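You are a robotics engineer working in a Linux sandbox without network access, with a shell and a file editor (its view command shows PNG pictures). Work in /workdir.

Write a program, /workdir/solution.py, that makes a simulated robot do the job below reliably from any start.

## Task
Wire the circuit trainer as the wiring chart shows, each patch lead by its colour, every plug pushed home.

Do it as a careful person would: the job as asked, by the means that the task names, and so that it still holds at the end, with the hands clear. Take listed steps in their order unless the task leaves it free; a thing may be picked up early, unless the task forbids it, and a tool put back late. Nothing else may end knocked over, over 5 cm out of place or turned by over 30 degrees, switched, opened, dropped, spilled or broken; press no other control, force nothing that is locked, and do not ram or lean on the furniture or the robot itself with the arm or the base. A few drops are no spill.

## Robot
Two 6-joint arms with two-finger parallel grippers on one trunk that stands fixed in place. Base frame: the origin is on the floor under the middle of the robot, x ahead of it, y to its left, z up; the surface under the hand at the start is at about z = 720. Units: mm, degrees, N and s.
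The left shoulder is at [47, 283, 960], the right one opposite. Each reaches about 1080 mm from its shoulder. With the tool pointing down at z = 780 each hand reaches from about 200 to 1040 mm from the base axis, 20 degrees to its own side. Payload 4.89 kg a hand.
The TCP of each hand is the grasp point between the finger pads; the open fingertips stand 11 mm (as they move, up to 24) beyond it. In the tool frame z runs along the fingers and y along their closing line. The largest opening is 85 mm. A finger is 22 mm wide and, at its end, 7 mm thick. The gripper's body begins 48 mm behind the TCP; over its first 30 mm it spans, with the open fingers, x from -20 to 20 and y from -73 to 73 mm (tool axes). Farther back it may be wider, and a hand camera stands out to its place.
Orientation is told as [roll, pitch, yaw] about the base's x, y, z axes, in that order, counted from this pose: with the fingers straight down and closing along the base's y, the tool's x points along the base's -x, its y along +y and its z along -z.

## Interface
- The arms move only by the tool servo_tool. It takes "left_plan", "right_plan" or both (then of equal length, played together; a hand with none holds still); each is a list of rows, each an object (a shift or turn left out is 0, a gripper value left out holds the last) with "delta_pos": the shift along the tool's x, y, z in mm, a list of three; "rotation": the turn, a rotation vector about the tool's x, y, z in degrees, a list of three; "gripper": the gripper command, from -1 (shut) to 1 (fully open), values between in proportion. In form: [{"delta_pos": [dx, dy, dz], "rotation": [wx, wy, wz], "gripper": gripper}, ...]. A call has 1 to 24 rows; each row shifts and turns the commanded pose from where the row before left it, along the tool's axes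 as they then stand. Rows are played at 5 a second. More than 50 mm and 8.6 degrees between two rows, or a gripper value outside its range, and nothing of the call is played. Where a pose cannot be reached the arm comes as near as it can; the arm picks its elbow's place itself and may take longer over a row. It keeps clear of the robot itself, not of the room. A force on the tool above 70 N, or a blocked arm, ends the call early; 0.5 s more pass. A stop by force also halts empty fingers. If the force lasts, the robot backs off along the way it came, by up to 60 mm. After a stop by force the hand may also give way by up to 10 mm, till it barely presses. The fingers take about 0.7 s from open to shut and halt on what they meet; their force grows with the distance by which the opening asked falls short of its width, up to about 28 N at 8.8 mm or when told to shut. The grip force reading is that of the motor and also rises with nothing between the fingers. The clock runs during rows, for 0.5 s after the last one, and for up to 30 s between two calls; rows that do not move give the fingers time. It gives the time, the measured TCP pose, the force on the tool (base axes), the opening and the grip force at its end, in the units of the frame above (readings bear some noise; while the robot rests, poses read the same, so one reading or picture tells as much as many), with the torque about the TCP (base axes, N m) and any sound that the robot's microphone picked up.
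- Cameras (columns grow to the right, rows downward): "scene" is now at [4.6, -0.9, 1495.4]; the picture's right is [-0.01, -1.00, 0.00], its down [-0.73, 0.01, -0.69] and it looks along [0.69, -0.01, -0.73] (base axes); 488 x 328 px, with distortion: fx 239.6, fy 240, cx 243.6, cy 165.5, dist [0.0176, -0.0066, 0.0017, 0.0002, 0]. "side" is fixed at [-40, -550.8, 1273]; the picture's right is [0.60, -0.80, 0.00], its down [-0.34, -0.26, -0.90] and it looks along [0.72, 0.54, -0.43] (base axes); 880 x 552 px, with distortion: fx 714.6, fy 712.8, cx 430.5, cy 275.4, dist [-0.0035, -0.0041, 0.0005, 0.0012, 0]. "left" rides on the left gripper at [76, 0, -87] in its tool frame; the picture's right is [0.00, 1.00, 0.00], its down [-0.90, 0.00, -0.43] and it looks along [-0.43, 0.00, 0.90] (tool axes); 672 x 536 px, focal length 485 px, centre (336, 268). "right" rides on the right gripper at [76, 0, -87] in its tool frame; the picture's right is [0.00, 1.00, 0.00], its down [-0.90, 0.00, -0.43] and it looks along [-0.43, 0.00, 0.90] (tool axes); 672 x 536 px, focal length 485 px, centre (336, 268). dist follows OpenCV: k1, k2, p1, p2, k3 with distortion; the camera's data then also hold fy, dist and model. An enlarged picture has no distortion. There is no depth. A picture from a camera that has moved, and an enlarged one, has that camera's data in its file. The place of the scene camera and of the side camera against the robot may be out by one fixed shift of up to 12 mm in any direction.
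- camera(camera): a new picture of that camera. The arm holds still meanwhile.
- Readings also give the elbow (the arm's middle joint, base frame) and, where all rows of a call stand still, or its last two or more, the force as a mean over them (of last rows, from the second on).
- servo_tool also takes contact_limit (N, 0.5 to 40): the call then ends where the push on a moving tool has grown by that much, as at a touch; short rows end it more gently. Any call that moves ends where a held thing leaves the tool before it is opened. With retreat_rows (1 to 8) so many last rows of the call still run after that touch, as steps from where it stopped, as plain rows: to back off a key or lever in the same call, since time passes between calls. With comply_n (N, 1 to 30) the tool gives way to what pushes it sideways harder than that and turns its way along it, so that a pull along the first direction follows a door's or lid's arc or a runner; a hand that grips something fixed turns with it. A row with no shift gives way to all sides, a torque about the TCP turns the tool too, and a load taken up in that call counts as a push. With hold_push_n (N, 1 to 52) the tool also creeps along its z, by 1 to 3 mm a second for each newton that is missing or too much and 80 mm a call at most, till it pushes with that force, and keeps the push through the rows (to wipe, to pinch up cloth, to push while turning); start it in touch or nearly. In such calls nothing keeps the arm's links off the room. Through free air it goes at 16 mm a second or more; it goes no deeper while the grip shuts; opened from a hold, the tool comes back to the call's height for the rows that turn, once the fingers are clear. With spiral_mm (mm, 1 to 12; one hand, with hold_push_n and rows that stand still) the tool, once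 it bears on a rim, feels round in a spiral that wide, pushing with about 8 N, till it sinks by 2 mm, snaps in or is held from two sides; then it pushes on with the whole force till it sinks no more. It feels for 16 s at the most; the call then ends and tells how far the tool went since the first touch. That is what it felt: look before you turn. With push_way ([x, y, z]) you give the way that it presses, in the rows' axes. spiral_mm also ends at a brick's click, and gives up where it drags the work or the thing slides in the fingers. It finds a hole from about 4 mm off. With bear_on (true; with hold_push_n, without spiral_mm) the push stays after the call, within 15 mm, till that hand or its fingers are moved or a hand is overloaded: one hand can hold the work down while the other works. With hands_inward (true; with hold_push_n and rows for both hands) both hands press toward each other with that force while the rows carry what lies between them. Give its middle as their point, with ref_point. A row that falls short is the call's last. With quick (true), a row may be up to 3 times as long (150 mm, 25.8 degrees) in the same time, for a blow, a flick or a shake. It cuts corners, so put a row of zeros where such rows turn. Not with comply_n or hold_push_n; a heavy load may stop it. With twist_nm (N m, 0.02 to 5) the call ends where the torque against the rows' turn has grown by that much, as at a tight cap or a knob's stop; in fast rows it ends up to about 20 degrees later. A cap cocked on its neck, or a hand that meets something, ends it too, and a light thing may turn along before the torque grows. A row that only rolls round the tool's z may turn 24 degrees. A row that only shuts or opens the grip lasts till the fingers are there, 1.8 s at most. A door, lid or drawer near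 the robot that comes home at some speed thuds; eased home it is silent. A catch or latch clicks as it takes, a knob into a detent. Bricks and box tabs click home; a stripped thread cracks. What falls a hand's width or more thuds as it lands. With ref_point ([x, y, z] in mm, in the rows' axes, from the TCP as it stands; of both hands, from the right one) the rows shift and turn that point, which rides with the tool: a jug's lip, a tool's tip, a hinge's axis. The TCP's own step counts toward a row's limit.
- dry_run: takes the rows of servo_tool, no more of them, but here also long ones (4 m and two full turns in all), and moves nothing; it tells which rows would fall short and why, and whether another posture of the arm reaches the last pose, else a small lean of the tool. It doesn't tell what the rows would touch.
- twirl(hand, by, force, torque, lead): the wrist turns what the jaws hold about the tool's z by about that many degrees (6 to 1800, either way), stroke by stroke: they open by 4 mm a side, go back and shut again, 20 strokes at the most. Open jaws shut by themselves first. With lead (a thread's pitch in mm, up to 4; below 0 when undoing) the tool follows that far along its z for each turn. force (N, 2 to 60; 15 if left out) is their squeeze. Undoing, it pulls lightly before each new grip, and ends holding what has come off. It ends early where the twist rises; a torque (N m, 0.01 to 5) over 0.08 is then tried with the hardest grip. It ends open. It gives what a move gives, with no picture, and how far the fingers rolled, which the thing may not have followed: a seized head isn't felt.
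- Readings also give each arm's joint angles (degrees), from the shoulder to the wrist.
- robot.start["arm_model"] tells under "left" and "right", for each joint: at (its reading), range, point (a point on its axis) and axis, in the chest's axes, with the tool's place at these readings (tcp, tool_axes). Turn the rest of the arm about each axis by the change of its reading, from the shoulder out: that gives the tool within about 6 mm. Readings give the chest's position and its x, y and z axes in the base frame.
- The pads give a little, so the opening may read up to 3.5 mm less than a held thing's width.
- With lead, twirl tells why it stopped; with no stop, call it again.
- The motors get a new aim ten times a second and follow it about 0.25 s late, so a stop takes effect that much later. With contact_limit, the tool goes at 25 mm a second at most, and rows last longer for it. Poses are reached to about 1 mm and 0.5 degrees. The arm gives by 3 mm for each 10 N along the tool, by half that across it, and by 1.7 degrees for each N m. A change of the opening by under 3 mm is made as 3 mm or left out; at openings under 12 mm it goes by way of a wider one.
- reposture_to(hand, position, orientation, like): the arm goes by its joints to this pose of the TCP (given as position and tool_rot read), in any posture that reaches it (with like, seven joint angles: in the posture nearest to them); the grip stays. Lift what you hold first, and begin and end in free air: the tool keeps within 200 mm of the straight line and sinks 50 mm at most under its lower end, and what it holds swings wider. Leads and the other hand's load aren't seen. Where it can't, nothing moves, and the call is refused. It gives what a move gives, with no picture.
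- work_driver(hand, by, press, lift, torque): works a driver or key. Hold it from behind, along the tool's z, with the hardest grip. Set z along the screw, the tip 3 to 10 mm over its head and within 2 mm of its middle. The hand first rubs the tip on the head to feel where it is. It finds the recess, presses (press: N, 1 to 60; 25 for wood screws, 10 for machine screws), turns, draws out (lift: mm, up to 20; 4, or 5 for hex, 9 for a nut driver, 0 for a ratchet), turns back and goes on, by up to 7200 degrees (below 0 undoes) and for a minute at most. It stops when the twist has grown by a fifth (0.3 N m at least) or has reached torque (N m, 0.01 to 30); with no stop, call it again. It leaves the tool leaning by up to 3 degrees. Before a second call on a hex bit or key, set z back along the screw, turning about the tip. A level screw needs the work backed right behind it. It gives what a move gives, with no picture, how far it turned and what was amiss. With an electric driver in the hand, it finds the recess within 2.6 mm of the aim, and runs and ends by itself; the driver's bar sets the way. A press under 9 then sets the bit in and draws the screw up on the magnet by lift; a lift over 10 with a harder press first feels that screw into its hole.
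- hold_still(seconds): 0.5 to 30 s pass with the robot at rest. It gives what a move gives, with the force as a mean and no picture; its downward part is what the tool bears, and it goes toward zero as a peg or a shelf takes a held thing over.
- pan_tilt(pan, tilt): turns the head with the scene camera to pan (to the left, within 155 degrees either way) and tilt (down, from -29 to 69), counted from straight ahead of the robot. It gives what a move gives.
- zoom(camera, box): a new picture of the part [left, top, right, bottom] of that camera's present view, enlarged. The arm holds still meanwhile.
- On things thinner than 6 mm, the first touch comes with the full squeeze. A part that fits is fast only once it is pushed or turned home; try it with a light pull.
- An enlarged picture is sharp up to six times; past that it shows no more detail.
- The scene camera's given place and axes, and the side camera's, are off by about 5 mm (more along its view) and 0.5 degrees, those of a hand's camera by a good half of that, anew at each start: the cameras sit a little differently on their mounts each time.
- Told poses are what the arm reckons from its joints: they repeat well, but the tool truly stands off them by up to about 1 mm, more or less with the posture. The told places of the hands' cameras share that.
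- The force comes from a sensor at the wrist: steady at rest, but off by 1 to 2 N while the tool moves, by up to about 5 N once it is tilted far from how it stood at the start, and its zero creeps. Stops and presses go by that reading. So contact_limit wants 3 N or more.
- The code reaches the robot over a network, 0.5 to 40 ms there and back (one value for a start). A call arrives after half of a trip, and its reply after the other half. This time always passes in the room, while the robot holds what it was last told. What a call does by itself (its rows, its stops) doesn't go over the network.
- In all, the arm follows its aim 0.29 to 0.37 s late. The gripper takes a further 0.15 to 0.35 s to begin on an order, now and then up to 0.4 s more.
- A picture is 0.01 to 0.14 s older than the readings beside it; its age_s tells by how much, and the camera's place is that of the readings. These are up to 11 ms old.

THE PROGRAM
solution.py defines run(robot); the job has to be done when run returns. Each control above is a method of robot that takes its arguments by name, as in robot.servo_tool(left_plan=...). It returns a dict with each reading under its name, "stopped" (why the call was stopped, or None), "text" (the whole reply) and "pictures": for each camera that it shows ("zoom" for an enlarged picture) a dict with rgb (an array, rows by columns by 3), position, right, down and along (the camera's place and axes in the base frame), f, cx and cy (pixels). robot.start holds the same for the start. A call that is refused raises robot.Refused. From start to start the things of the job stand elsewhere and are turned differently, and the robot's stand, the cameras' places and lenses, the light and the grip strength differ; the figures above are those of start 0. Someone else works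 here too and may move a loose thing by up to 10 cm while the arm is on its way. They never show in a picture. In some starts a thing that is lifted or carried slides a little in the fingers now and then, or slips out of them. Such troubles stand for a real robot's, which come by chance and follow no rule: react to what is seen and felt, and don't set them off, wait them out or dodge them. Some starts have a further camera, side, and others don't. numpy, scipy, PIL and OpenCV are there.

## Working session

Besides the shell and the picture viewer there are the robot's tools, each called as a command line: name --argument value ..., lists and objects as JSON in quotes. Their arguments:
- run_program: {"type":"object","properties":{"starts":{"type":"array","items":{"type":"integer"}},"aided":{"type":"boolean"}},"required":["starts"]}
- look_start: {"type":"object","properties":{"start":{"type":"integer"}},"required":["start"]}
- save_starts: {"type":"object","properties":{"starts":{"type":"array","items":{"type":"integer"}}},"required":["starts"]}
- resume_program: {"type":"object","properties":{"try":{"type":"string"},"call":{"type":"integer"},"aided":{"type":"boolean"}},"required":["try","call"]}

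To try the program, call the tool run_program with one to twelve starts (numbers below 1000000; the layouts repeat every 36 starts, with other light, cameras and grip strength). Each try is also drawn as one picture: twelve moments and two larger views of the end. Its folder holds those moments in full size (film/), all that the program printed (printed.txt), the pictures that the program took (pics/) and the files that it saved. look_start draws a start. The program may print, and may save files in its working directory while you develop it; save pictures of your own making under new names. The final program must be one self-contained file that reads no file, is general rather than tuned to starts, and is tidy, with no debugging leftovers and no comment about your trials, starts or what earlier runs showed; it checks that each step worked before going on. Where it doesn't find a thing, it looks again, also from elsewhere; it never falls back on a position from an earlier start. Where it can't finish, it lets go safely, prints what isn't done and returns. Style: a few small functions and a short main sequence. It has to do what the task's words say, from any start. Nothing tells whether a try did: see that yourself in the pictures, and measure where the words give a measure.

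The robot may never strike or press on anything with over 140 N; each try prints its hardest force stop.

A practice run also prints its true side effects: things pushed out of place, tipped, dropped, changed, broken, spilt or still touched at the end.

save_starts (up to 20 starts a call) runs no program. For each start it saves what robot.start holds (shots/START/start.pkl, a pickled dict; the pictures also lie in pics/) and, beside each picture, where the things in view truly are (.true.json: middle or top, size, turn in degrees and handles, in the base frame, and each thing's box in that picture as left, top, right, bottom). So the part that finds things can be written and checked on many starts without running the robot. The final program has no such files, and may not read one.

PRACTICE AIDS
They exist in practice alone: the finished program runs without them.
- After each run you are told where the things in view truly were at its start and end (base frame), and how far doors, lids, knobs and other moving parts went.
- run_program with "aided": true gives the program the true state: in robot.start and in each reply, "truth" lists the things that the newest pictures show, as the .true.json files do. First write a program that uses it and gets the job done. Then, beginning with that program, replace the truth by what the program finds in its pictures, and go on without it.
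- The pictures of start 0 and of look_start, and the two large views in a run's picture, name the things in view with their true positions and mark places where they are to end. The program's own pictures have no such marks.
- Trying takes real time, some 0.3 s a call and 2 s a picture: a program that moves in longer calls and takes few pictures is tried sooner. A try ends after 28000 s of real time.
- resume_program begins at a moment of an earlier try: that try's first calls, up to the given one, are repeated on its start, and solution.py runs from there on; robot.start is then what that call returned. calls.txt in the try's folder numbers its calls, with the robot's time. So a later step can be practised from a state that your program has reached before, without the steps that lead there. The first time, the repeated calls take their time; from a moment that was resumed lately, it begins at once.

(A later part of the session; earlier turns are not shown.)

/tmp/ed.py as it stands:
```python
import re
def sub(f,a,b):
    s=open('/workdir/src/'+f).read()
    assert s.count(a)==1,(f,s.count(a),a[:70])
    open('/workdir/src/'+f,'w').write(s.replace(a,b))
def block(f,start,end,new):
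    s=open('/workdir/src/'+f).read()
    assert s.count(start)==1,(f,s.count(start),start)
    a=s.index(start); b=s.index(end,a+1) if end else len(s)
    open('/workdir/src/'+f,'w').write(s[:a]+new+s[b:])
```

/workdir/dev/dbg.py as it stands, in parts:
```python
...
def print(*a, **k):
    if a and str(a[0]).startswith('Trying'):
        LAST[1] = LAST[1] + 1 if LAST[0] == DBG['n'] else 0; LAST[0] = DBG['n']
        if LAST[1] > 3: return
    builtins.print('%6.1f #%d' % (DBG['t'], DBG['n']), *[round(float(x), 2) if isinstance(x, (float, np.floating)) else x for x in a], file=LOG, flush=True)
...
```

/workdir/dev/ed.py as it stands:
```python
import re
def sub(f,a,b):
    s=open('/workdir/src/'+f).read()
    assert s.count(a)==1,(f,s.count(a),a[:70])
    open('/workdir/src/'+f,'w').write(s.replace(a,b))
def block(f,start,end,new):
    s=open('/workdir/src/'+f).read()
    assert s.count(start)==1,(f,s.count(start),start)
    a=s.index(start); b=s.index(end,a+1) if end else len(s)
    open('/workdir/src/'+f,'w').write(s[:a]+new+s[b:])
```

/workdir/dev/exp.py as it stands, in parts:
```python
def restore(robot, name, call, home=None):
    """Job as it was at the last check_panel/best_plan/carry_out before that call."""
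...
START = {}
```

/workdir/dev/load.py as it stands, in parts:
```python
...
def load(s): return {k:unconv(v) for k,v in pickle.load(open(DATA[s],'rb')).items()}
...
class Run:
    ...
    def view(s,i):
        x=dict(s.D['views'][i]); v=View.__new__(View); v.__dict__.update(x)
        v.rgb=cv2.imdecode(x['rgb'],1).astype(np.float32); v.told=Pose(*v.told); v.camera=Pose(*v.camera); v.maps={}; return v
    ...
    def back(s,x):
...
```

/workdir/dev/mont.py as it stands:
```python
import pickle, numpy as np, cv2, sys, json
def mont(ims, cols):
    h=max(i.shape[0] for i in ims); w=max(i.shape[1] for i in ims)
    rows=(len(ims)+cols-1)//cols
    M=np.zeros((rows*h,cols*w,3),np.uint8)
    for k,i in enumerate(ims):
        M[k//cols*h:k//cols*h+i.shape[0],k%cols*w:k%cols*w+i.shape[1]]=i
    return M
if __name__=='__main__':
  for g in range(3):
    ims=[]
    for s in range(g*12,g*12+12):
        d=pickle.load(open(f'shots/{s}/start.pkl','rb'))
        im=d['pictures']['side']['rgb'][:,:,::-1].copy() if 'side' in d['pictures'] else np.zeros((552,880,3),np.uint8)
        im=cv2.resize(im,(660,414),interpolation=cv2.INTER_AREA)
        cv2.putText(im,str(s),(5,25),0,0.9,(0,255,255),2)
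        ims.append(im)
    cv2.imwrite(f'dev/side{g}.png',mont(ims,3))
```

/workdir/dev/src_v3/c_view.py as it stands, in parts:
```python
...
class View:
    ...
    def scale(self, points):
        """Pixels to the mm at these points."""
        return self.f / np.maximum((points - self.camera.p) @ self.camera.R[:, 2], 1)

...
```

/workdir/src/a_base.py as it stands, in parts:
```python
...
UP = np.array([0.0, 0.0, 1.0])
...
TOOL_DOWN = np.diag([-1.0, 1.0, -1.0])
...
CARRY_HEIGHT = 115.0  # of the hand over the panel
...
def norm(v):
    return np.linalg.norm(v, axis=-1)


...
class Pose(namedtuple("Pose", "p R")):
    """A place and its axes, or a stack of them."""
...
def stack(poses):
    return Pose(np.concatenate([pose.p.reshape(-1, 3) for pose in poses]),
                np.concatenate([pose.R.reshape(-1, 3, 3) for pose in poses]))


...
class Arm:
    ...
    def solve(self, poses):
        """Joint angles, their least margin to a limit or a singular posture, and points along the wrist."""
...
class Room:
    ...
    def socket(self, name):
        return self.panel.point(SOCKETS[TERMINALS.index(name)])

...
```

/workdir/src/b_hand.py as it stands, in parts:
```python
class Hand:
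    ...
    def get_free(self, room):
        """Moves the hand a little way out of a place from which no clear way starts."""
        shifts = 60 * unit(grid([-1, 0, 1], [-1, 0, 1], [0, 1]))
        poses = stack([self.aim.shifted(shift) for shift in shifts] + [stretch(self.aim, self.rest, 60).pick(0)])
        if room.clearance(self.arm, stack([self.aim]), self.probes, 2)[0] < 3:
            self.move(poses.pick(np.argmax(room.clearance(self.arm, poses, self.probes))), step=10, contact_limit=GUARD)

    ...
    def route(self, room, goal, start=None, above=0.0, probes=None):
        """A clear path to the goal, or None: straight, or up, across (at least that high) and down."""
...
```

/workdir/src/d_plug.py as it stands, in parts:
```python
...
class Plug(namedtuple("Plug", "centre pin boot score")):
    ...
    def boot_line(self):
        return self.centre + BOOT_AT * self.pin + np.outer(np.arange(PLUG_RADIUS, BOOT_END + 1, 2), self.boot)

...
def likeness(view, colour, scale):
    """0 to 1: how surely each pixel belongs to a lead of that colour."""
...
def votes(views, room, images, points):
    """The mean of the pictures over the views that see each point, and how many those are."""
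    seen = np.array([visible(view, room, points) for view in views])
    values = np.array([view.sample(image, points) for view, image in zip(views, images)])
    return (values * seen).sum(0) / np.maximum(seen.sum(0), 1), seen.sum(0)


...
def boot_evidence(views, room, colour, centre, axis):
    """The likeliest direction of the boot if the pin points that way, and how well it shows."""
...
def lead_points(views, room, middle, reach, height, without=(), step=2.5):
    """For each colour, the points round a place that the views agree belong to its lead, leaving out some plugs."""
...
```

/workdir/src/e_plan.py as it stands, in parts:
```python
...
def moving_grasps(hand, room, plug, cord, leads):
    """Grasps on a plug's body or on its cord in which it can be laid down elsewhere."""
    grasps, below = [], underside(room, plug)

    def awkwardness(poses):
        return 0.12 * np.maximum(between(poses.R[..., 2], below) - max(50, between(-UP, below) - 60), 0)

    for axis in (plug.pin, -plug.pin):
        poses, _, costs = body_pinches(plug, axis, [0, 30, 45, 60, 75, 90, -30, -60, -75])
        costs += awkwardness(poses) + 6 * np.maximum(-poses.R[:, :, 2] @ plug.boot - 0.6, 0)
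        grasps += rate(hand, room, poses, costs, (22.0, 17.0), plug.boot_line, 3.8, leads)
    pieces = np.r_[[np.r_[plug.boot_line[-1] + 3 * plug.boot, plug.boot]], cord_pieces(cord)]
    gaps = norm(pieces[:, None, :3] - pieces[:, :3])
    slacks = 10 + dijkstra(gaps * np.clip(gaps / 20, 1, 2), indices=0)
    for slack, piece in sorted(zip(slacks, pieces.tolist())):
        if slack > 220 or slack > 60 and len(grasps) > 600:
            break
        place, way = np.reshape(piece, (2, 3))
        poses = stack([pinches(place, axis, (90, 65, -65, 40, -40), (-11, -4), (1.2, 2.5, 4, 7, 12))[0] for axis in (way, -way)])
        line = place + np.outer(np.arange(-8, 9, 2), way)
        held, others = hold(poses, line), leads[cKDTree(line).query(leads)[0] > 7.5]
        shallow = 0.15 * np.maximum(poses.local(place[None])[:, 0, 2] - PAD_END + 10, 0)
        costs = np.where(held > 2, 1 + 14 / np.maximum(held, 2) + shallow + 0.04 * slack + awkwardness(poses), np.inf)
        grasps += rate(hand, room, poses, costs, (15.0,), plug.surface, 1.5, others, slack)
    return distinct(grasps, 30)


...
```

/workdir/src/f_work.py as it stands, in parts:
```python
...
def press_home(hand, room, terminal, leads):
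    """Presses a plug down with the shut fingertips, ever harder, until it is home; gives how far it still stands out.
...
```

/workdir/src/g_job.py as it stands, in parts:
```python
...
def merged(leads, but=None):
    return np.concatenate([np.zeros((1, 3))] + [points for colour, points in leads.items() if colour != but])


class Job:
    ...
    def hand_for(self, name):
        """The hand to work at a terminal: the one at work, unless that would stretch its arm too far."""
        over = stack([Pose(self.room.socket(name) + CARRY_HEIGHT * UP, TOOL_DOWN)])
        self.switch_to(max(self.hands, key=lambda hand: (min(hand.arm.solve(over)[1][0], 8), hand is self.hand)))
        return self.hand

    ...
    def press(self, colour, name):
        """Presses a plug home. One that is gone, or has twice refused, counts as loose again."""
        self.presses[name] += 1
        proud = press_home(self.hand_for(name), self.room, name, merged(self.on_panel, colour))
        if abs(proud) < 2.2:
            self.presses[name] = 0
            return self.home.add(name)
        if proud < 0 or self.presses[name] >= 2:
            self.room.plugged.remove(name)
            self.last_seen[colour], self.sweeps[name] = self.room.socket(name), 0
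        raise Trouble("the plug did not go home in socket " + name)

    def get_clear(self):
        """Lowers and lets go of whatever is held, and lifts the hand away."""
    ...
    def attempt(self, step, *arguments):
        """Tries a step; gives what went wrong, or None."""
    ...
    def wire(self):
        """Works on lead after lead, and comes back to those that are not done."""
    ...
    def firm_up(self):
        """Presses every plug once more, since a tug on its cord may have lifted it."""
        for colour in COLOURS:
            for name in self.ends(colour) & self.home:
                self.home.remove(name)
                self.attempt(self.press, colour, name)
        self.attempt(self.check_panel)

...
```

```bash
cd /workdir && cat > /tmp/t.py <<'EOF'
exec(open('/workdir/dev/load.py').read())
import re
from multiprocessing import Pool
def f(name):
    R=Run(name); log=open('/workdir/runs/%s/dbg.txt'%name).read().split('\n'); out=[]
    for e in R.events:
        if e['name']!='carry_out' or e['t']>2000: continue
        job,colour,plan,views=R.back(e['args'])
        if plan.grasp.slack!=10: continue
        i=[k for k,l in enumerate(log) if ' e%d PLAN'%e['i'] in l][0]
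        miss='did not close' in ' '.join(log[i:i+4]); met='met some' in ' '.join(log[i:i+4])
        vs=[R.view(k) for k in views]; p=plan.plug
        cord=lead_points(vs,job.room,p.centre,60,60,[p])[colour]
        b,bs=boot_evidence(vs,job.room,colour,p.centre,p.pin); b2,bs2=boot_evidence(vs,job.room,colour,p.centre,-p.pin)
        end=p.boot_line[-1]
        ims=[likeness(v,colour,v.scale(p.centre)) for v in vs]
        v,c=votes(vs,job.room,ims,end+np.outer([0,3,6],p.boot))
        d=cKDTree(cord).query(end+6*p.boot)[0] if len(cord) else 99
        out.append('%s %s %-6s s%.2f boot %.2f/%.2f bz %.1f d %.0f votes %s n %s'%('MISS' if miss else 'met ' if met else 'ok  ',name[9:],colour,p.score,bs,bs2,p.boot[2],d,v.round(1),c))
    return out
names=[os.path.basename(p) for p in sorted(glob.glob('/workdir/runs/019*')+glob.glob('/workdir/runs/020*'))]
with Pool(6) as P: print('\n'.join(sorted(sum(P.map(f,names),[]))))
EOF
python /tmp/t.py; nproc
```

```text
MISS 46 blue   s0.81 boot 0.57/0.23 bz 1.0 d 12 votes [0.9 0.8 0.7] n [4 4 4]
MISS 46 blue   s0.83 boot 0.74/0.19 bz 0.8 d 7 votes [0.9 0.4 0.3] n [4 4 4]
MISS 47 blue   s0.86 boot 0.69/0.22 bz 0.9 d 9 votes [0.8 0.7 0.5] n [4 4 4]
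MISS 49 yellow s0.85 boot 0.44/0.27 bz 0.3 d 6 votes [0.5 0.4 0.4] n [4 4 4]
MISS 50 black  s0.75 boot 0.77/0.66 bz 0.6 d 7 votes [0.9 0.9 0.6] n [4 4 4]
MISS 51 blue   s0.76 boot 0.65/0.26 bz 1.0 d 20 votes [1.  0.9 0.6] n [4 4 4]
MISS 51 blue   s0.77 boot 0.62/0.26 bz 1.0 d 19 votes [1.  0.9 0.5] n [4 4 4]
MISS 51 blue   s0.77 boot 0.63/0.26 bz 1.0 d 19 votes [1.  1.  0.4] n [4 4 4]
MISS 53 black  s0.74 boot 0.81/0.27 bz 0.9 d 3 votes [1.  1.  0.9] n [4 4 4]
MISS 59 black  s0.78 boot 0.78/0.48 bz 0.7 d 7 votes [1.  0.4 0.3] n [4 4 4]
MISS 60 blue   s0.80 boot 0.60/0.23 bz 0.9 d 9 votes [1.  0.8 0.8] n [4 4 4]
ok   49 yellow s0.77 boot 0.88/0.23 bz 0.2 d 1 votes [1. 1. 1.] n [4 4 4]
ok   58 blue   s0.87 boot 0.74/0.27 bz 0.3 d 2 votes [0.3 0.1 0.1] n [4 4 4]
ok   60 yellow s0.84 boot 0.63/0.28 bz 0.3 d 4 votes [0.5 0.5 0.7] n [4 4 4]
2
```

```bash
cd /workdir && cat > /tmp/e5.py <<'EOF'
import sys; sys.path.insert(0,'/workdir/dev')
from ed import *
sub('e_plan.py','''        place, way = np.reshape(piece, (2, 3))
''','''        place, way = np.reshape(piece, (2, 3))
        if not np.any(norm(cord - place - 3 * way) < 4.5):
            continue
''')
EOF
python /tmp/e5.py
cat > dev/exp1.py <<'EOF'
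def body(robot):
    job, plan = restore(robot, '020_start55', 847)
    hand, room = job.hand, job.room; START.update(hand.robot.start)
    builtins.print(hand.side, hand.arm.solve(stack([hand.pose]))[:2])
    job.get_clear(); builtins.print(hand.arm.solve(stack([hand.pose]))[:2])
    job.firm_up(); job.wire(); job.attempt(job.hand.park, job.room); builtins.print(job.home)
EOF
dev/mk.sh "dev/exp.py dev/exp1.py"; cp -r src dev/src_v4
```

```text
(no output)
```

resume_program --try "020_start55" --call 847

```text
start 55: the program ran to its end; ended at 1731 s after 236 calls; force stops 0; side effects: none; picture: runs/025_start55/film.png
truly, at the start (base frame, mm): red patch lead middle [634.0, 355.0, 735.0]; red patch plug middle [706.0, 440.0, 726.0], turned 44.0 degrees; red patch plug middle [739.0, 334.0, 757.0], turned -92.0 degrees; black patch lead middle [709.0, 281.0, 747.0]; black patch plug middle [781.0, 292.0, 735.0], turned -86.0 degrees; black patch plug middle [806.0, 239.0, 726.0], turned -2.0 degrees; yellow patch lead middle [688.0, -159.0, 742.0]; yellow patch plug middle [770.0, -152.0, 735.0], turned -92.0 degrees; yellow patch plug middle [773.0, -195.0, 735.0], turned 24.0 degrees; blue patch lead middle [693.0, -320.0, 735.0]; blue patch plug middle [757.0, -249.0, 735.0], turned -44.0 degrees; blue patch plug middle [747.0, -316.0, 735.0], turned 107.0 degrees; circuit trainer middle [674.0, 47.0, 778.0], turned -92.0 degrees; trainer kit board middle [619.0, 48.0, 733.0], turned -92.0 degrees; wiring chart middle [952.0, -2.0, 853.0], turned -90.0 degrees
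truly, at the end (base frame, mm): red patch lead middle [587.0, 152.0, 798.0]; red patch plug middle [664.0, 173.0, 783.0], turned -134.0 degrees; red patch plug middle [661.0, 103.0, 783.0], turned -53.0 degrees; black patch lead middle [650.0, 127.0, 780.0]; black patch plug middle [656.0, -12.0, 783.0], turned -165.0 degrees; black patch plug middle [617.0, 105.0, 783.0], turned -176.0 degrees; yellow patch lead middle [634.0, 16.0, 813.0]; yellow patch plug middle [653.0, -77.0, 783.0], turned -173.0 degrees; yellow patch plug middle [612.0, -10.0, 783.0], turned -126.0 degrees; blue patch lead middle [622.0, 69.0, 819.0]; blue patch plug middle [620.0, 175.0, 783.0], turned -52.0 degrees; blue patch plug middle [609.0, -74.0, 783.0], turned -153.0 degrees
right (array([[  30.24,   68.87,   29.51,   76.16,   68.86, -138.91]]), array([14.51]))
(array([[  30.29,   68.41,   19.35,   65.81,   69.32, -138.6 ]]), array([4.35]))
{'A2', '95', '13', 'L', '96', 'A1', 'N', '14'}
```

```bash
cd /workdir && cat runs/025_start55/dbg.txt | grep -v stand | cut -c1-150
```

```text
1346.0 #849   heard : pop
1351.3 #851     drift [-1.  -0.6 -1.4]
1354.2 #852       force [-5.5 -1.6 19.7] z 3.4 w 12.8
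1355.5 #853       force [-5.2 -0.6 25.7] z 2.8 w 12.8
1356.7 #854       force [-4.6 -2.7 28.2] z 0.5 w 12.8
1358.0 #855       force [-5.9 -2.3 34.2] z -0.8 w 12.8
1370.2 #861       force [-1.9 -0.6 17.5] z -0.8 w 12.8
1371.5 #862       force [-2.2 -1.4 23.9] z -0.9 w 12.8
1386.9 #867       force [-1.3 -0.3 11.5] z -0.6 w 12.8
1388.2 #868       force [-1.3 -1.2 18. ] z -0.6 w 12.8
1401.0 #873       force [-1.1 -1.  10.2] z -0.9 w 12.8
1402.3 #874       force [-1.4 -2.6 18.9] z -0.9 w 12.8
1419.0 #880       force [-2.1 -1.2 18.8] z -0.8 w 12.8
1430.2 #885       force [-1.7 -0.7 12.9] z -0.7 w 12.8
1431.5 #886       force [-3.1 -1.5 19.4] z -0.7 w 12.8
1442.1 #891       force [ 0.2 -0.1 13.4] z -0.4 w 12.8
1443.3 #892       force [-1.2 -1.2 20.2] z -0.4 w 12.8
1457.8 #906 e0 PANEL v0 home 13 14 95 96 A1 A2 L    slid 2,1,-1
1464.2 #908   heard : thud
1464.2 #908     drift [ 1.1 -1.   0.5]
1474.3 #920 e9 red v4+4 @59,290 
1474.3 #920 e10 black v4+4 @59,290 
1474.3 #920 e11 yellow v4+4 @59,290 
1474.3 #920 e12 blue v4+4 @59,290 
1481.7 #924     drift [-1.8  1.5 -0.5]
1489.1 #934 e14 red v8+4 @60,-290 
1489.1 #934 e15 black v8+4 @60,-290 
1489.1 #934 e16 yellow v8+4 @60,-290 
1489.1 #934 e17 blue v8+4 @60,-290 
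1493.5 #936     drift [-1.4  1.3 -0.4]
1502.1 #948 e19 red v12+4 @-121,260 
1502.1 #948 e20 black v12+4 @-121,260 
1502.1 #948 e21 yellow v12+4 @-121,260 
1502.1 #948 e22 blue v12+4 @-121,260 
1506.3 #950     drift [-1.2 -2.   1.1]
1515.4 #962 e24 red v16+4 @-120,-260 
1515.4 #962 e25 black v16+4 @-120,-260 
1515.4 #962 e26 yellow v16+4 @-120,-260 
1515.4 #962 e27 blue v16+4 @-120,-260 -182,-344,-35 pin 7,-7,2 s0.81 
1515.4 #963 e29 PLAN r blue -182,-344,-35 -> None lean 105 cost 11.5/1.0 tilt 5
1524.2 #967     look e30 v20 [ 0.5 -0.4  0.3] ang 3 s0.92 
1528.9 #969       force [ 0.4  0.7 -0.2] z -73.9 w 12.8
1546.0 #974   laid at -89,-325,-15 tilt 14
1564.6 #990 e32 red v21+4 @-78,-336 
1564.6 #990 e33 black v21+4 @-78,-336 
1564.6 #990 e34 yellow v21+4 @-78,-336 
1564.6 #990 e35 blue v21+4 @-78,-336 -84,-330,-35 pin 8,-6,2 s0.82 
1564.6 #991 e37 PLAN r blue -84,-330,-35 -> None lean -105 cost 13.8/0.8 tilt 5
1571.4 #995     look e38 v25 [0.3 0.  0.2] ang 0 s0.83 
1576.2 #997       force [0.2 1.3 0. ] z -76.0 w 12.8
1590.8 #1002   laid at -109,-297,-16 tilt 14
1607.2 #1018 e40 red v26+4 @-99,-306 
1607.2 #1018 e41 black v26+4 @-99,-306 
1607.2 #1018 e42 yellow v26+4 @-99,-306 
1607.2 #1018 e43 blue v26+4 @-99,-306 -105,-301,-35 pin 8,-6,2 s0.81 
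1607.2 #1019 e45 PLAN r blue -105,-301,-35 -> N lean 45 cost 13.9/2.5 tilt 55
1617.6 #1024     look e46 v30 [-0.5 -0.3  0.1] ang 1 s0.93 
1622.2 #1026       force [ 1.1  0.  -1.2] z -77.2 w 12.8
1655.0 #1037     look e47 v31 [-0.4  0.3 -0.2] ang 0 s0.88 
1694.6 #1059       heard : snap
1694.6 #1059       force [ 0.2  1.3 11.3] z -21.9 w 12.8
1694.6 #1059   set in N pecks 7 at -0.8 -0.2 depth 13.7 boot -9,-4,-0
1702.8 #1063       force [ 1.   0.2 -1.5] z 56.6 w 0.0
1710.1 #1066       force [ 0.5 -1.1 11.2] z -0.7 w 0.0
1711.4 #1067       force [-0.5 -2.5 18.9] z -0.8 w 0.0
1724.4 #1081 e50 PANEL v32 home 13 14 95 96 A1 A2 L N    slid 2,1,-1
1730.5 #1083     drift [-2.3  2.1  0.7]
```

```bash
cd /workdir && cat > /tmp/e6.py <<'EOF'
import sys; sys.path.insert(0,'/workdir/dev')
from ed import *
sub('g_job.py','''        self.presses[name] += 1
        proud = press_home(self.hand_for(name), self.room, name, merged(self.on_panel, colour))
        if abs(proud) < 2.2:
            self.presses[name] = 0
            return self.home.add(name)
''','''        proud = press_home(self.hand_for(name), self.room, name, merged(self.on_panel, colour))
        self.presses[name] = self.presses[name] + 1 if proud >= 2.2 else 0
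        if abs(proud) < 2.2:
            return self.home.add(name)
''')
EOF
python /tmp/e6.py; cat > /tmp/t.py <<'EOF'
exec(open('/workdir/dev/load.py').read())
R=Run('020_start55'); e=[e for e in R.events if e['name']=='check_panel'][-1]
job=R.back(e['args'])[0]; h=job.hand; print(h.side,h.aim.p,h.arm.solve(stack([h.aim]))[:2])
def mv(goal,**k): h.aim=goal; print('move to',goal.p,h.arm.solve(stack([goal]))[1])
h.move=mv
h.get_free(job.room); print(h.route(job.room,h.rest) is not None)
for n in ('L','N','95','A1'):
    over = stack([Pose(job.room.socket(n) + CARRY_HEIGHT * UP, TOOL_DOWN)]); print(n,[o.arm.solve(over)[1] for o in job.hands])
EOF
python /tmp/t.py; dev/mk.sh
```

```text
right [648.52 165.64 887.48] (array([[  29.52,   72.25,   11.12,   61.06,   69.27, -139.57]]), array([-3.88]))
move to [606.1  165.64 929.91] [14.21]
True
L [array([63.81]), array([31.1])]
N [array([56.31]), array([40.63])]
95 [array([68.]), array([46.3])]
A1 [array([51.75]), array([68.])]
```

run_program --starts '[61,62,63,64,65,66,67,68,69,70,71,72]'

```text
start 61: the program ran to its end; ended at 1203 s after 728 calls; force stops 0; side effects: none; picture: runs/026_start61/film.png
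truly, at the start (base frame, mm): red patch lead middle [584.0, 285.0, 735.0]; red patch plug middle [689.0, 337.0, 729.0], turned 35.0 degrees; red patch plug middle [673.0, 240.0, 757.0], turned -90.0 degrees; black patch lead middle [671.0, 179.0, 741.0]; black patch plug middle [761.0, 161.0, 727.0], turned 87.0 degrees; black patch plug middle [673.0, 145.0, 757.0], turned -90.0 degrees; yellow patch lead middle [574.0, -268.0, 737.0]; yellow patch plug middle [673.0, -245.0, 757.0], turned -90.0 degrees; yellow patch plug middle [673.0, -290.0, 757.0], turned -90.0 degrees; blue patch lead middle [596.0, -388.0, 735.0]; blue patch plug middle [640.0, -319.0, 735.0], turned -21.0 degrees; blue patch plug middle [683.0, -442.0, 726.0], turned -123.0 degrees; circuit trainer middle [618.0, -50.0, 778.0], turned -90.0 degrees; trainer kit board middle [563.0, -50.0, 733.0], turned -90.0 degrees; wiring chart middle [852.0, -97.0, 853.0], turned -93.0 degrees
truly, at the end (base frame, mm): red patch lead middle [522.0, 66.0, 784.0]; red patch plug middle [600.0, 75.0, 783.0], turned -146.0 degrees; red patch plug middle [600.0, 5.0, 783.0], turned -80.0 degrees; black patch lead middle [586.0, -21.0, 782.0]; black patch plug middle [600.0, -110.0, 783.0], turned 49.0 degrees; black patch plug middle [556.0, 5.0, 783.0], turned -93.0 degrees; yellow patch lead middle [507.0, -171.0, 770.0]; yellow patch plug middle [600.0, -175.0, 783.0], turned -154.0 degrees; yellow patch plug middle [556.0, -110.0, 783.0], turned -92.0 degrees; blue patch lead middle [573.0, -95.0, 801.0]; blue patch plug middle [556.0, 75.0, 783.0], turned -22.0 degrees; blue patch plug middle [557.0, -175.0, 783.0], turned -65.0 degrees

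start 62: the program ran to its end; ended at 1361 s after 836 calls; force stops 0; side effects: none; picture: runs/026_start62/film.png
truly, at the start (base frame, mm): red patch lead middle [468.0, 295.0, 735.0]; red patch plug middle [550.0, 354.0, 735.0], turned 7.0 degrees; red patch plug middle [580.0, 276.0, 757.0], turned -92.0 degrees; black patch lead middle [703.0, 172.0, 766.0]; black patch plug middle [623.0, 215.0, 735.0], turned -27.0 degrees; black patch plug middle [643.0, 135.0, 730.0], turned 5.0 degrees; yellow patch lead middle [531.0, -248.0, 752.0]; yellow patch plug middle [602.0, -213.0, 735.0], turned 42.0 degrees; yellow patch plug middle [603.0, -257.0, 735.0], turned -88.0 degrees; blue patch lead middle [450.0, -343.0, 734.0]; blue patch plug middle [558.0, -304.0, 757.0], turned -92.0 degrees; blue patch plug middle [481.0, -462.0, 726.0], turned -139.0 degrees; circuit trainer middle [514.0, -12.0, 778.0], turned -92.0 degrees; wiring chart middle [796.0, 12.0, 853.0], turned -91.0 degrees
truly, at the end (base frame, mm): red patch lead middle [487.0, 145.0, 773.0]; red patch plug middle [501.0, 114.0, 783.0], turned -156.0 degrees; red patch plug middle [499.0, 44.0, 783.0], turned -72.0 degrees; black patch lead middle [442.0, 22.0, 769.0]; black patch plug middle [494.0, -71.0, 783.0], turned 27.0 degrees; black patch plug middle [455.0, 45.0, 783.0], turned -112.0 degrees; yellow patch lead middle [475.0, -142.0, 780.0]; blue patch lead middle [437.0, -24.0, 786.0]; blue patch plug middle [457.0, 115.0, 783.0], turned -106.0 degrees; blue patch plug middle [448.0, -135.0, 783.0], turned -179.0 degrees

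start 63: the program ran to its end; ended at 3305 s after 2307 calls; force stops 0; side effects: none; picture: runs/026_start63/film.png
truly, at the start (base frame, mm): red patch lead middle [754.0, 362.0, 733.0]; red patch plug middle [673.0, 349.0, 726.0], turned 60.0 degrees; red patch plug middle [685.0, 287.0, 758.0], turned 104.0 degrees; black patch lead middle [695.0, 153.0, 742.0]; black patch plug middle [740.0, 153.0, 729.0], turned -68.0 degrees; black patch plug middle [767.0, 124.0, 726.0], turned 87.0 degrees; yellow patch lead middle [574.0, -268.0, 737.0]; yellow patch plug middle [673.0, -245.0, 757.0], turned -90.0 degrees; yellow patch plug middle [673.0, -290.0, 757.0], turned -90.0 degrees; blue patch lead middle [663.0, -458.0, 732.0]; blue patch plug middle [709.0, -358.0, 735.0], turned -136.0 degrees; blue patch plug middle [698.0, -431.0, 729.0], turned 143.0 degrees; circuit trainer middle [618.0, -50.0, 778.0], turned -90.0 degrees; trainer kit board middle [563.0, -50.0, 733.0], turned -90.0 degrees; wiring chart middle [896.0, -154.0, 853.0], turned -97.0 degrees
truly, at the end (base frame, mm): red patch lead middle [564.0, 217.0, 751.0]; red patch plug middle [594.0, 77.0, 783.0], turned -154.0 degrees; red patch plug middle [678.0, 291.0, 759.0], turned -104.0 degrees; black patch lead middle [579.0, -9.0, 791.0]; black patch plug middle [551.0, 6.0, 783.0], turned -113.0 degrees; black patch plug middle [596.0, -108.0, 783.0], turned -115.0 degrees; yellow patch lead middle [496.0, -170.0, 766.0]; yellow patch plug middle [597.0, -173.0, 783.0], turned -135.0 degrees; yellow patch plug middle [552.0, -109.0, 783.0], turned -83.0 degrees; blue patch lead middle [524.0, -71.0, 779.0]; blue patch plug middle [550.0, 76.0, 783.0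], turned -89.0 degrees; blue patch plug middle [553.0, -174.0, 783.0], turned -58.0 degrees

start 64: the program ran to its end; ended at 1218 s after 757 calls; force stops 0; side effects: none; picture: runs/026_start64/film.png
truly, at the start (base frame, mm): red patch lead middle [586.0, 322.0, 737.0]; red patch plug middle [685.0, 343.0, 757.0], turned -91.0 degrees; red patch plug middle [684.0, 298.0, 757.0], turned -91.0 degrees; black patch lead middle [689.0, 218.0, 751.0]; black patch plug middle [715.0, 214.0, 735.0], turned 159.0 degrees; black patch plug middle [756.0, 179.0, 729.0], turned 11.0 degrees; yellow patch lead middle [672.0, -215.0, 749.0]; yellow patch plug middle [763.0, -199.0, 726.0], turned -30.0 degrees; yellow patch plug middle [762.0, -247.0, 726.0], turned -48.0 degrees; blue patch lead middle [696.0, -368.0, 733.0]; blue patch plug middle [708.0, -306.0, 735.0], turned 134.0 degrees; blue patch plug middle [694.0, -415.0, 726.0], turned -13.0 degrees; circuit trainer middle [623.0, 9.0, 778.0], turned -91.0 degrees; trainer kit board middle [568.0, 10.0, 733.0], turned -91.0 degrees; wiring chart middle [907.0, 84.0, 853.0], turned -87.0 degrees
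truly, at the end (base frame, mm): red patch lead middle [534.0, 114.0, 780.0]; red patch plug middle [608.0, 134.0, 783.0], turned -143.0 degrees; red patch plug middle [606.0, 64.0, 783.0], turned -58.0 degrees; black patch lead middle [616.0, 14.0, 795.0]; black patch plug middle [604.0, -51.0, 783.0], turned 3.0 degrees; black patch plug middle [562.0, 65.0, 783.0], turned -63.0 degrees; yellow patch lead middle [559.0, -99.0, 792.0]; blue patch lead middle [568.0, 4.0, 791.0]; blue patch plug middle [564.0, 135.0, 783.0], turned -172.0 degrees; blue patch plug middle [558.0, -115.0, 783.0], turned -83.0 degrees

start 65: the program ran to its end; ended at 1143 s after 674 calls; force stops 0; side effects: none; picture: runs/026_start65/film.png
truly, at the start (base frame, mm): red patch lead middle [486.0, 337.0, 732.0]; red patch plug middle [583.0, 393.0, 726.0], turned 66.0 degrees; red patch plug middle [570.0, 281.0, 757.0], turned -91.0 degrees; black patch lead middle [543.0, 213.0, 749.0]; black patch plug middle [623.0, 252.0, 735.0], turned -22.0 degrees; black patch plug middle [628.0, 162.0, 734.0], turned 16.0 degrees; yellow patch lead middle [564.0, -191.0, 762.0]; yellow patch plug middle [608.0, -213.0, 735.0], turned -91.0 degrees; yellow patch plug middle [597.0, -246.0, 735.0], turned 175.0 degrees; blue patch lead middle [514.0, -358.0, 742.0]; blue patch plug middle [564.0, -298.0, 757.0], turned -91.0 degrees; blue patch plug middle [603.0, -387.0, 726.0], turned -99.0 degrees; circuit trainer middle [512.0, -8.0, 778.0], turned -91.0 degrees; wiring chart middle [790.0, -38.0, 853.0], turned -90.0 degrees; trainer kit board middle [457.0, -7.0, 733.0], turned -91.0 degrees
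truly, at the end (base frame, mm): red patch lead middle [406.0, 101.0, 769.0]; red patch plug middle [492.0, 117.0, 783.0], turned -122.0 degrees; red patch plug middle [492.0, 47.0, 783.0], turned -77.0 degrees; black patch lead middle [492.0, 27.0, 781.0]; black patch plug middle [448.0, 47.0, 783.0], turned -98.0 degrees; black patch plug middle [492.0, -68.0, 783.0], turned 39.0 degrees; yellow patch lead middle [422.0, -143.0, 762.0]; yellow patch plug middle [493.0, -133.0, 783.0], turned -20.0 degrees; yellow patch plug middle [448.0, -68.0, 783.0], turned -116.0 degrees; blue patch lead middle [397.0, 4.0, 777.0]; blue patch plug middle [449.0, -133.0, 783.0], turned -85.0 degrees; blue patch plug middle [448.0, 117.0, 783.0], turned -145.0 degrees

start 66: the program ran to its end; ended at 1477 s after 908 calls; force stops 0; side effects: none; picture: runs/026_start66/film.png
truly, at the start (base frame, mm): red patch lead middle [557.0, 383.0, 731.0]; red patch plug middle [606.0, 384.0, 730.0], turned 61.0 degrees; red patch plug middle [573.0, 290.0, 757.0], turned -90.0 degrees; black patch lead middle [649.0, 213.0, 734.0]; black patch plug middle [613.0, 223.0, 735.0], turned 21.0 degrees; black patch plug middle [650.0, 142.0, 728.0], turned 0.0 degrees; yellow patch lead middle [544.0, -240.0, 742.0]; yellow patch plug middle [573.0, -195.0, 757.0], turned -90.0 degrees; yellow patch plug middle [603.0, -236.0, 735.0], turned 15.0 degrees; blue patch lead middle [509.0, -293.0, 756.0]; blue patch plug middle [618.0, -305.0, 735.0], turned 4.0 degrees; blue patch plug middle [573.0, -335.0, 757.0], turned -90.0 degrees; circuit trainer middle [518.0, 0.0, 778.0], turned -90.0 degrees; wiring chart middle [809.0, 5.0, 853.0], turned -89.0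 degrees; trainer kit board middle [463.0, 0.0, 733.0], turned -90.0 degrees
truly, at the end (base frame, mm): red patch lead middle [480.0, 63.0, 785.0]; red patch plug middle [501.0, 125.0, 783.0], turned -46.0 degrees; red patch plug middle [500.0, 55.0, 783.0], turned -63.0 degrees; black patch lead middle [511.0, 12.0, 794.0]; black patch plug middle [500.0, -60.0, 783.0], turned -130.0 degrees; black patch plug middle [457.0, 55.0, 783.0], turned -46.0 degrees; yellow patch lead middle [480.0, -98.0, 789.0]; yellow patch plug middle [500.0, -125.0, 783.0], turned -30.0 degrees; yellow patch plug middle [456.0, -60.0, 783.0], turned -77.0 degrees; blue patch lead middle [469.0, -42.0, 792.0]; blue patch plug middle [457.0, 125.0, 783.0], turned -53.0 degrees; blue patch plug middle [456.0, -125.0, 783.0], turned -83.0 degrees

start 67: the program ran to its end; ended at 1202 s after 765 calls; force stops 0; side effects: none; picture: runs/026_start67/film.png
truly, at the start (base frame, mm): red patch lead middle [512.0, 351.0, 735.0]; red patch plug middle [592.0, 411.0, 735.0], turned 12.0 degrees; red patch plug middle [623.0, 340.0, 757.0], turned -90.0 degrees; black patch lead middle [604.0, 268.0, 747.0]; black patch plug middle [691.0, 306.0, 728.0], turned -12.0 degrees; black patch plug middle [688.0, 255.0, 730.0], turned -55.0 degrees; yellow patch lead middle [524.0, -168.0, 737.0]; yellow patch plug middle [623.0, -145.0, 757.0], turned -90.0 degrees; yellow patch plug middle [623.0, -190.0, 757.0], turned -90.0 degrees; blue patch lead middle [572.0, -277.0, 738.0]; blue patch plug middle [660.0, -248.0, 735.0], turned -57.0 degrees; blue patch plug middle [662.0, -353.0, 726.0], turned -34.0 degrees; circuit trainer middle [568.0, 50.0,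 778.0], turned -90.0 degrees; wiring chart middle [842.0, 77.0, 853.0], turned -88.0 degrees; trainer kit board middle [513.0, 50.0, 733.0], turned -90.0 degrees
truly, at the end (base frame, mm): red patch lead middle [597.0, 179.0, 782.0]; red patch plug middle [552.0, 106.0, 783.0], turned 98.0 degrees; red patch plug middle [552.0, 176.0, 783.0], turned -165.0 degrees; black patch lead middle [525.0, 98.0, 786.0]; black patch plug middle [508.0, 106.0, 783.0], turned -102.0 degrees; black patch plug middle [551.0, -9.0, 783.0], turned -134.0 degrees; yellow patch lead middle [457.0, -72.0, 771.0]; yellow patch plug middle [551.0, -74.0, 783.0], turned -151.0 degrees; yellow patch plug middle [507.0, -9.0, 783.0], turned -88.0 degrees; blue patch lead middle [537.0, 28.0, 787.0]; blue patch plug middle [508.0, 176.0, 783.0], turned 126.0 degrees; blue patch plug middle [507.0, -74.0, 783.0], turned -73.0 degrees

start 68: the program ran to its end; ended at 1446 s after 969 calls; force stops 1, the hardest at 70 N; side effects: none; picture: runs/026_start68/film.png
truly, at the start (base frame, mm): red patch lead middle [460.0, 428.0, 735.0]; red patch plug middle [562.0, 506.0, 726.0], turned 13.0 degrees; red patch plug middle [547.0, 369.0, 735.0], turned 3.0 degrees; black patch lead middle [551.0, 335.0, 738.0]; black patch plug middle [648.0, 324.0, 726.0], turned 42.0 degrees; black patch plug middle [573.0, 295.0, 757.0], turned -90.0 degrees; yellow patch lead middle [474.0, -118.0, 737.0]; yellow patch plug middle [573.0, -95.0, 757.0], turned -90.0 degrees; yellow patch plug middle [573.0, -140.0, 757.0], turned -90.0 degrees; blue patch lead middle [538.0, -284.0, 731.0]; blue patch plug middle [573.0, -190.0, 757.0], turned -90.0 degrees; blue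 patch plug middle [614.0, -281.0, 726.0], turned 121.0 degrees; circuit trainer middle [518.0, 100.0, 778.0], turned -90.0 degrees; wiring chart middle [795.0, 4.0, 853.0], turned -104.0 degrees; trainer kit board middle [463.0, 100.0, 733.0], turned -90.0 degrees
truly, at the end (base frame, mm): red patch lead middle [416.0, 206.0, 769.0]; red patch plug middle [497.0, 224.0, 783.0], turned -149.0 degrees; red patch plug middle [495.0, 154.0, 783.0], turned -81.0 degrees; black patch lead middle [444.0, 160.0, 772.0]; black patch plug middle [492.0, 39.0, 783.0], turned 138.0 degrees; black patch plug middle [451.0, 155.0, 783.0], turned -89.0 degrees; yellow patch lead middle [394.0, -15.0, 770.0]; yellow patch plug middle [491.0, -26.0, 783.0], turned -150.0 degrees; yellow patch plug middle [448.0, 40.0, 783.0], turned -91.0 degrees; blue patch lead middle [437.0, 87.0, 795.0]; blue patch plug middle [453.0, 225.0, 783.0], turned -105.0 degrees; blue patch plug middle [447.0, -25.0, 783.0], turned -61.0 degrees

start 69: the program ran to its end; ended at 1261 s after 760 calls; force stops 0; side effects: none; picture: runs/026_start69/film.png
truly, at the start (base frame, mm): red patch lead middle [543.0, 273.0, 737.0]; red patch plug middle [642.0, 289.0, 757.0], turned -94.0 degrees; red patch plug middle [639.0, 244.0, 757.0], turned -94.0 degrees; black patch lead middle [623.0, 151.0, 740.0]; black patch plug middle [722.0, 149.0, 726.0], turned -16.0 degrees; black patch plug middle [690.0, 67.0, 733.0], turned 5.0 degrees; yellow patch lead middle [542.0, -293.0, 742.0]; yellow patch plug middle [608.0, -240.0, 757.0], turned -94.0 degrees; yellow patch plug middle [649.0, -283.0, 736.0], turned -9.0 degrees; blue patch lead middle [536.0, -426.0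, 731.0]; blue patch plug middle [602.0, -335.0, 757.0], turned -94.0 degrees; blue patch plug middle [592.0, -451.0, 726.0], turned 126.0 degrees; circuit trainer middle [566.0, -42.0, 778.0], turned -94.0 degrees; wiring chart middle [858.0, -50.0, 853.0], turned -90.0 degrees; trainer kit board middle [511.0, -38.0, 733.0], turned -94.0 degrees
truly, at the end (base frame, mm): red patch lead middle [470.0, 46.0, 772.0]; red patch plug middle [556.0, 84.0, 783.0], turned -32.0 degrees; red patch plug middle [552.0, 14.0, 783.0], turned -83.0 degrees; black patch lead middle [520.0, 21.0, 783.0]; black patch plug middle [508.0, 17.0, 783.0], turned -75.0 degrees; black patch plug middle [544.0, -101.0, 783.0], turned -150.0 degrees; yellow patch lead middle [463.0, -180.0, 758.0]; yellow patch plug middle [540.0, -165.0, 783.0], turned -34.0 degrees; yellow patch plug middle [500.0, -98.0, 783.0], turned -123.0 degrees; blue patch lead middle [487.0, -43.0, 792.0]; blue patch plug middle [512.0, 87.0, 783.0], turned -111.0 degrees; blue patch plug middle [496.0, -163.0, 783.0], turned -84.0 degrees

start 70: the program ran to its end; ended at 1197 s after 719 calls; force stops 0; side effects: none; picture: runs/026_start70/film.png
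truly, at the start (base frame, mm): red patch lead middle [627.0, 271.0, 735.0]; red patch plug middle [706.0, 329.0, 735.0], turned 71.0 degrees; red patch plug middle [724.0, 249.0, 757.0], turned -92.0 degrees; black patch lead middle [863.0, 224.0, 744.0]; black patch plug middle [773.0, 194.0, 735.0], turned -166.0 degrees; black patch plug middle [810.0, 140.0, 726.0], turned -167.0 degrees; yellow patch lead middle [657.0, -226.0, 763.0]; yellow patch plug middle [765.0, -242.0, 735.0], turned 47.0 degrees; yellow patch plug middle [708.0, -281.0, 757.0], turned -92.0 degrees; blue patch lead middle [803.0, -380.0, 733.0]; blue patch plug middle [736.0, -313.0, 735.0], turned -22.0 degrees; blue patch plug middle [684.0, -414.0, 734.0], turned -65.0 degrees; circuit trainer middle [660.0, -40.0, 778.0], turned -92.0 degrees; trainer kit board middle [605.0, -38.0, 733.0], turned -92.0 degrees
truly, at the end (base frame, mm): red patch lead middle [585.0, 45.0, 791.0]; red patch plug middle [644.0, 16.0, 783.0], turned -97.0 degrees; red patch plug middle [646.0, 86.0, 783.0], turned -147.0 degrees; black patch lead middle [591.0, -14.0, 778.0]; black patch plug middle [641.0, -99.0, 783.0], turned -161.0 degrees; yellow patch lead middle [607.0, -112.0, 778.0]; yellow patch plug middle [639.0, -164.0, 783.0], turned 153.0 degrees; yellow patch plug middle [597.0, -98.0, 783.0], turned -89.0 degrees; blue patch lead middle [618.0, -38.0, 785.0]; blue patch plug middle [602.0, 87.0, 783.0], turned -101.0 degrees; blue patch plug middle [595.0, -163.0, 783.0], turned -114.0 degrees

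start 71: the program ran to its end; ended at 1444 s after 911 calls; force stops 1, the hardest at 87 N; side effects: none; picture: runs/026_start71/film.png
truly, at the start (base frame, mm): red patch lead middle [744.0, 340.0, 749.0]; red patch plug middle [773.0, 385.0, 757.0], turned -90.0 degrees; red patch plug middle [806.0, 338.0, 735.0], turned -2.0 degrees; black patch lead middle [767.0, 286.0, 748.0]; black patch plug middle [842.0, 316.0, 730.0], turned 31.0 degrees; black patch plug middle [813.0, 249.0, 735.0], turned -40.0 degrees; yellow patch lead middle [734.0, -191.0, 752.0]; yellow patch plug middle [814.0, -164.0, 735.0], turned 1.0 degrees; yellow patch plug middle [822.0, -220.0, 735.0], turned 25.0 degrees; blue patch lead middle [709.0, -283.0, 741.0]; blue patch plug middle [773.0, -240.0, 757.0], turned -93.0 degrees; blue patch plug middle [820.0, -268.0, 735.0], turned -20.0 degrees; circuit trainer middle [718.0, 50.0, 778.0], turned -90.0 degrees; trainer kit board middle [663.0, 50.0, 733.0], turned -90.0 degrees
truly, at the end (base frame, mm): red patch lead middle [678.0, 153.0, 787.0]; red patch plug middle [700.0, 175.0, 783.0], turned -147.0 degrees; red patch plug middle [700.0, 105.0, 783.0], turned 109.0 degrees; black patch lead middle [688.0, 72.0, 792.0]; black patch plug middle [656.0, 105.0, 783.0], turned -82.0 degrees; black patch plug middle [700.0, -10.0, 783.0], turned -179.0 degrees; yellow patch lead middle [638.0, 22.0, 783.0]; yellow patch plug middle [656.0, -10.0, 783.0], turned -117.0 degrees; yellow patch plug middle [700.0, -75.0, 783.0], turned 178.0 degrees; blue patch lead middle [668.0, 46.0, 790.0]; blue patch plug middle [656.0, -75.0, 783.0], turned -95.0 degrees; blue patch plug middle [656.0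, 175.0, 783.0], turned 160.0 degrees

start 72: the program ran to its end; ended at 3053 s after 2787 calls; force stops 0; side effects: none; picture: runs/026_start72/film.png
truly, at the start (base frame, mm): red patch lead middle [707.0, 416.0, 734.0]; red patch plug middle [689.0, 352.0, 726.0], turned -175.0 degrees; red patch plug middle [744.0, 319.0, 735.0], turned 119.0 degrees; black patch lead middle [703.0, 220.0, 741.0]; black patch plug middle [748.0, 178.0, 735.0], turned 3.0 degrees; black patch plug middle [723.0, 145.0, 757.0], turned -90.0 degrees; yellow patch lead middle [701.0, -222.0, 763.0]; yellow patch plug middle [752.0, -237.0, 735.0], turned 147.0 degrees; yellow patch plug middle [754.0, -290.0, 735.0], turned 39.0 degrees; blue patch lead middle [665.0, -410.0, 735.0]; blue patch plug middle [769.0, -349.0, 735.0], turned -33.0 degrees; blue patch plug middle [728.0, -452.0, 726.0], turned 40.0 degrees; circuit trainer middle [668.0, -50.0, 778.0], turned -90.0 degrees; trainer kit board middle [613.0, -50.0, 733.0], turned -90.0 degrees
truly, at the end (base frame, mm): red patch lead middle [632.0, 109.0, 777.0]; red patch plug middle [650.0, 75.0, 783.0], turned 56.0 degrees; red patch plug middle [650.0, 5.0, 783.0], turned -147.0 degrees; black patch lead middle [608.0, 20.0, 776.0]; black patch plug middle [650.0, -110.0, 783.0], turned -163.0 degrees; black patch plug middle [606.0, 5.0, 783.0], turned -91.0 degrees; yellow patch lead middle [614.0, -197.0, 740.0]; yellow patch plug middle [751.0, -235.0, 735.0], turned 149.0 degrees; yellow patch plug middle [606.0, -110.0, 783.0], turned -104.0 degrees; blue patch lead middle [602.0, -74.0, 778.0]; blue patch plug middle [606.0, 75.0, 783.0], turned -109.0 degrees; blue patch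 plug middle [606.0, -175.0, 783.0], turned -62.0 degrees
```

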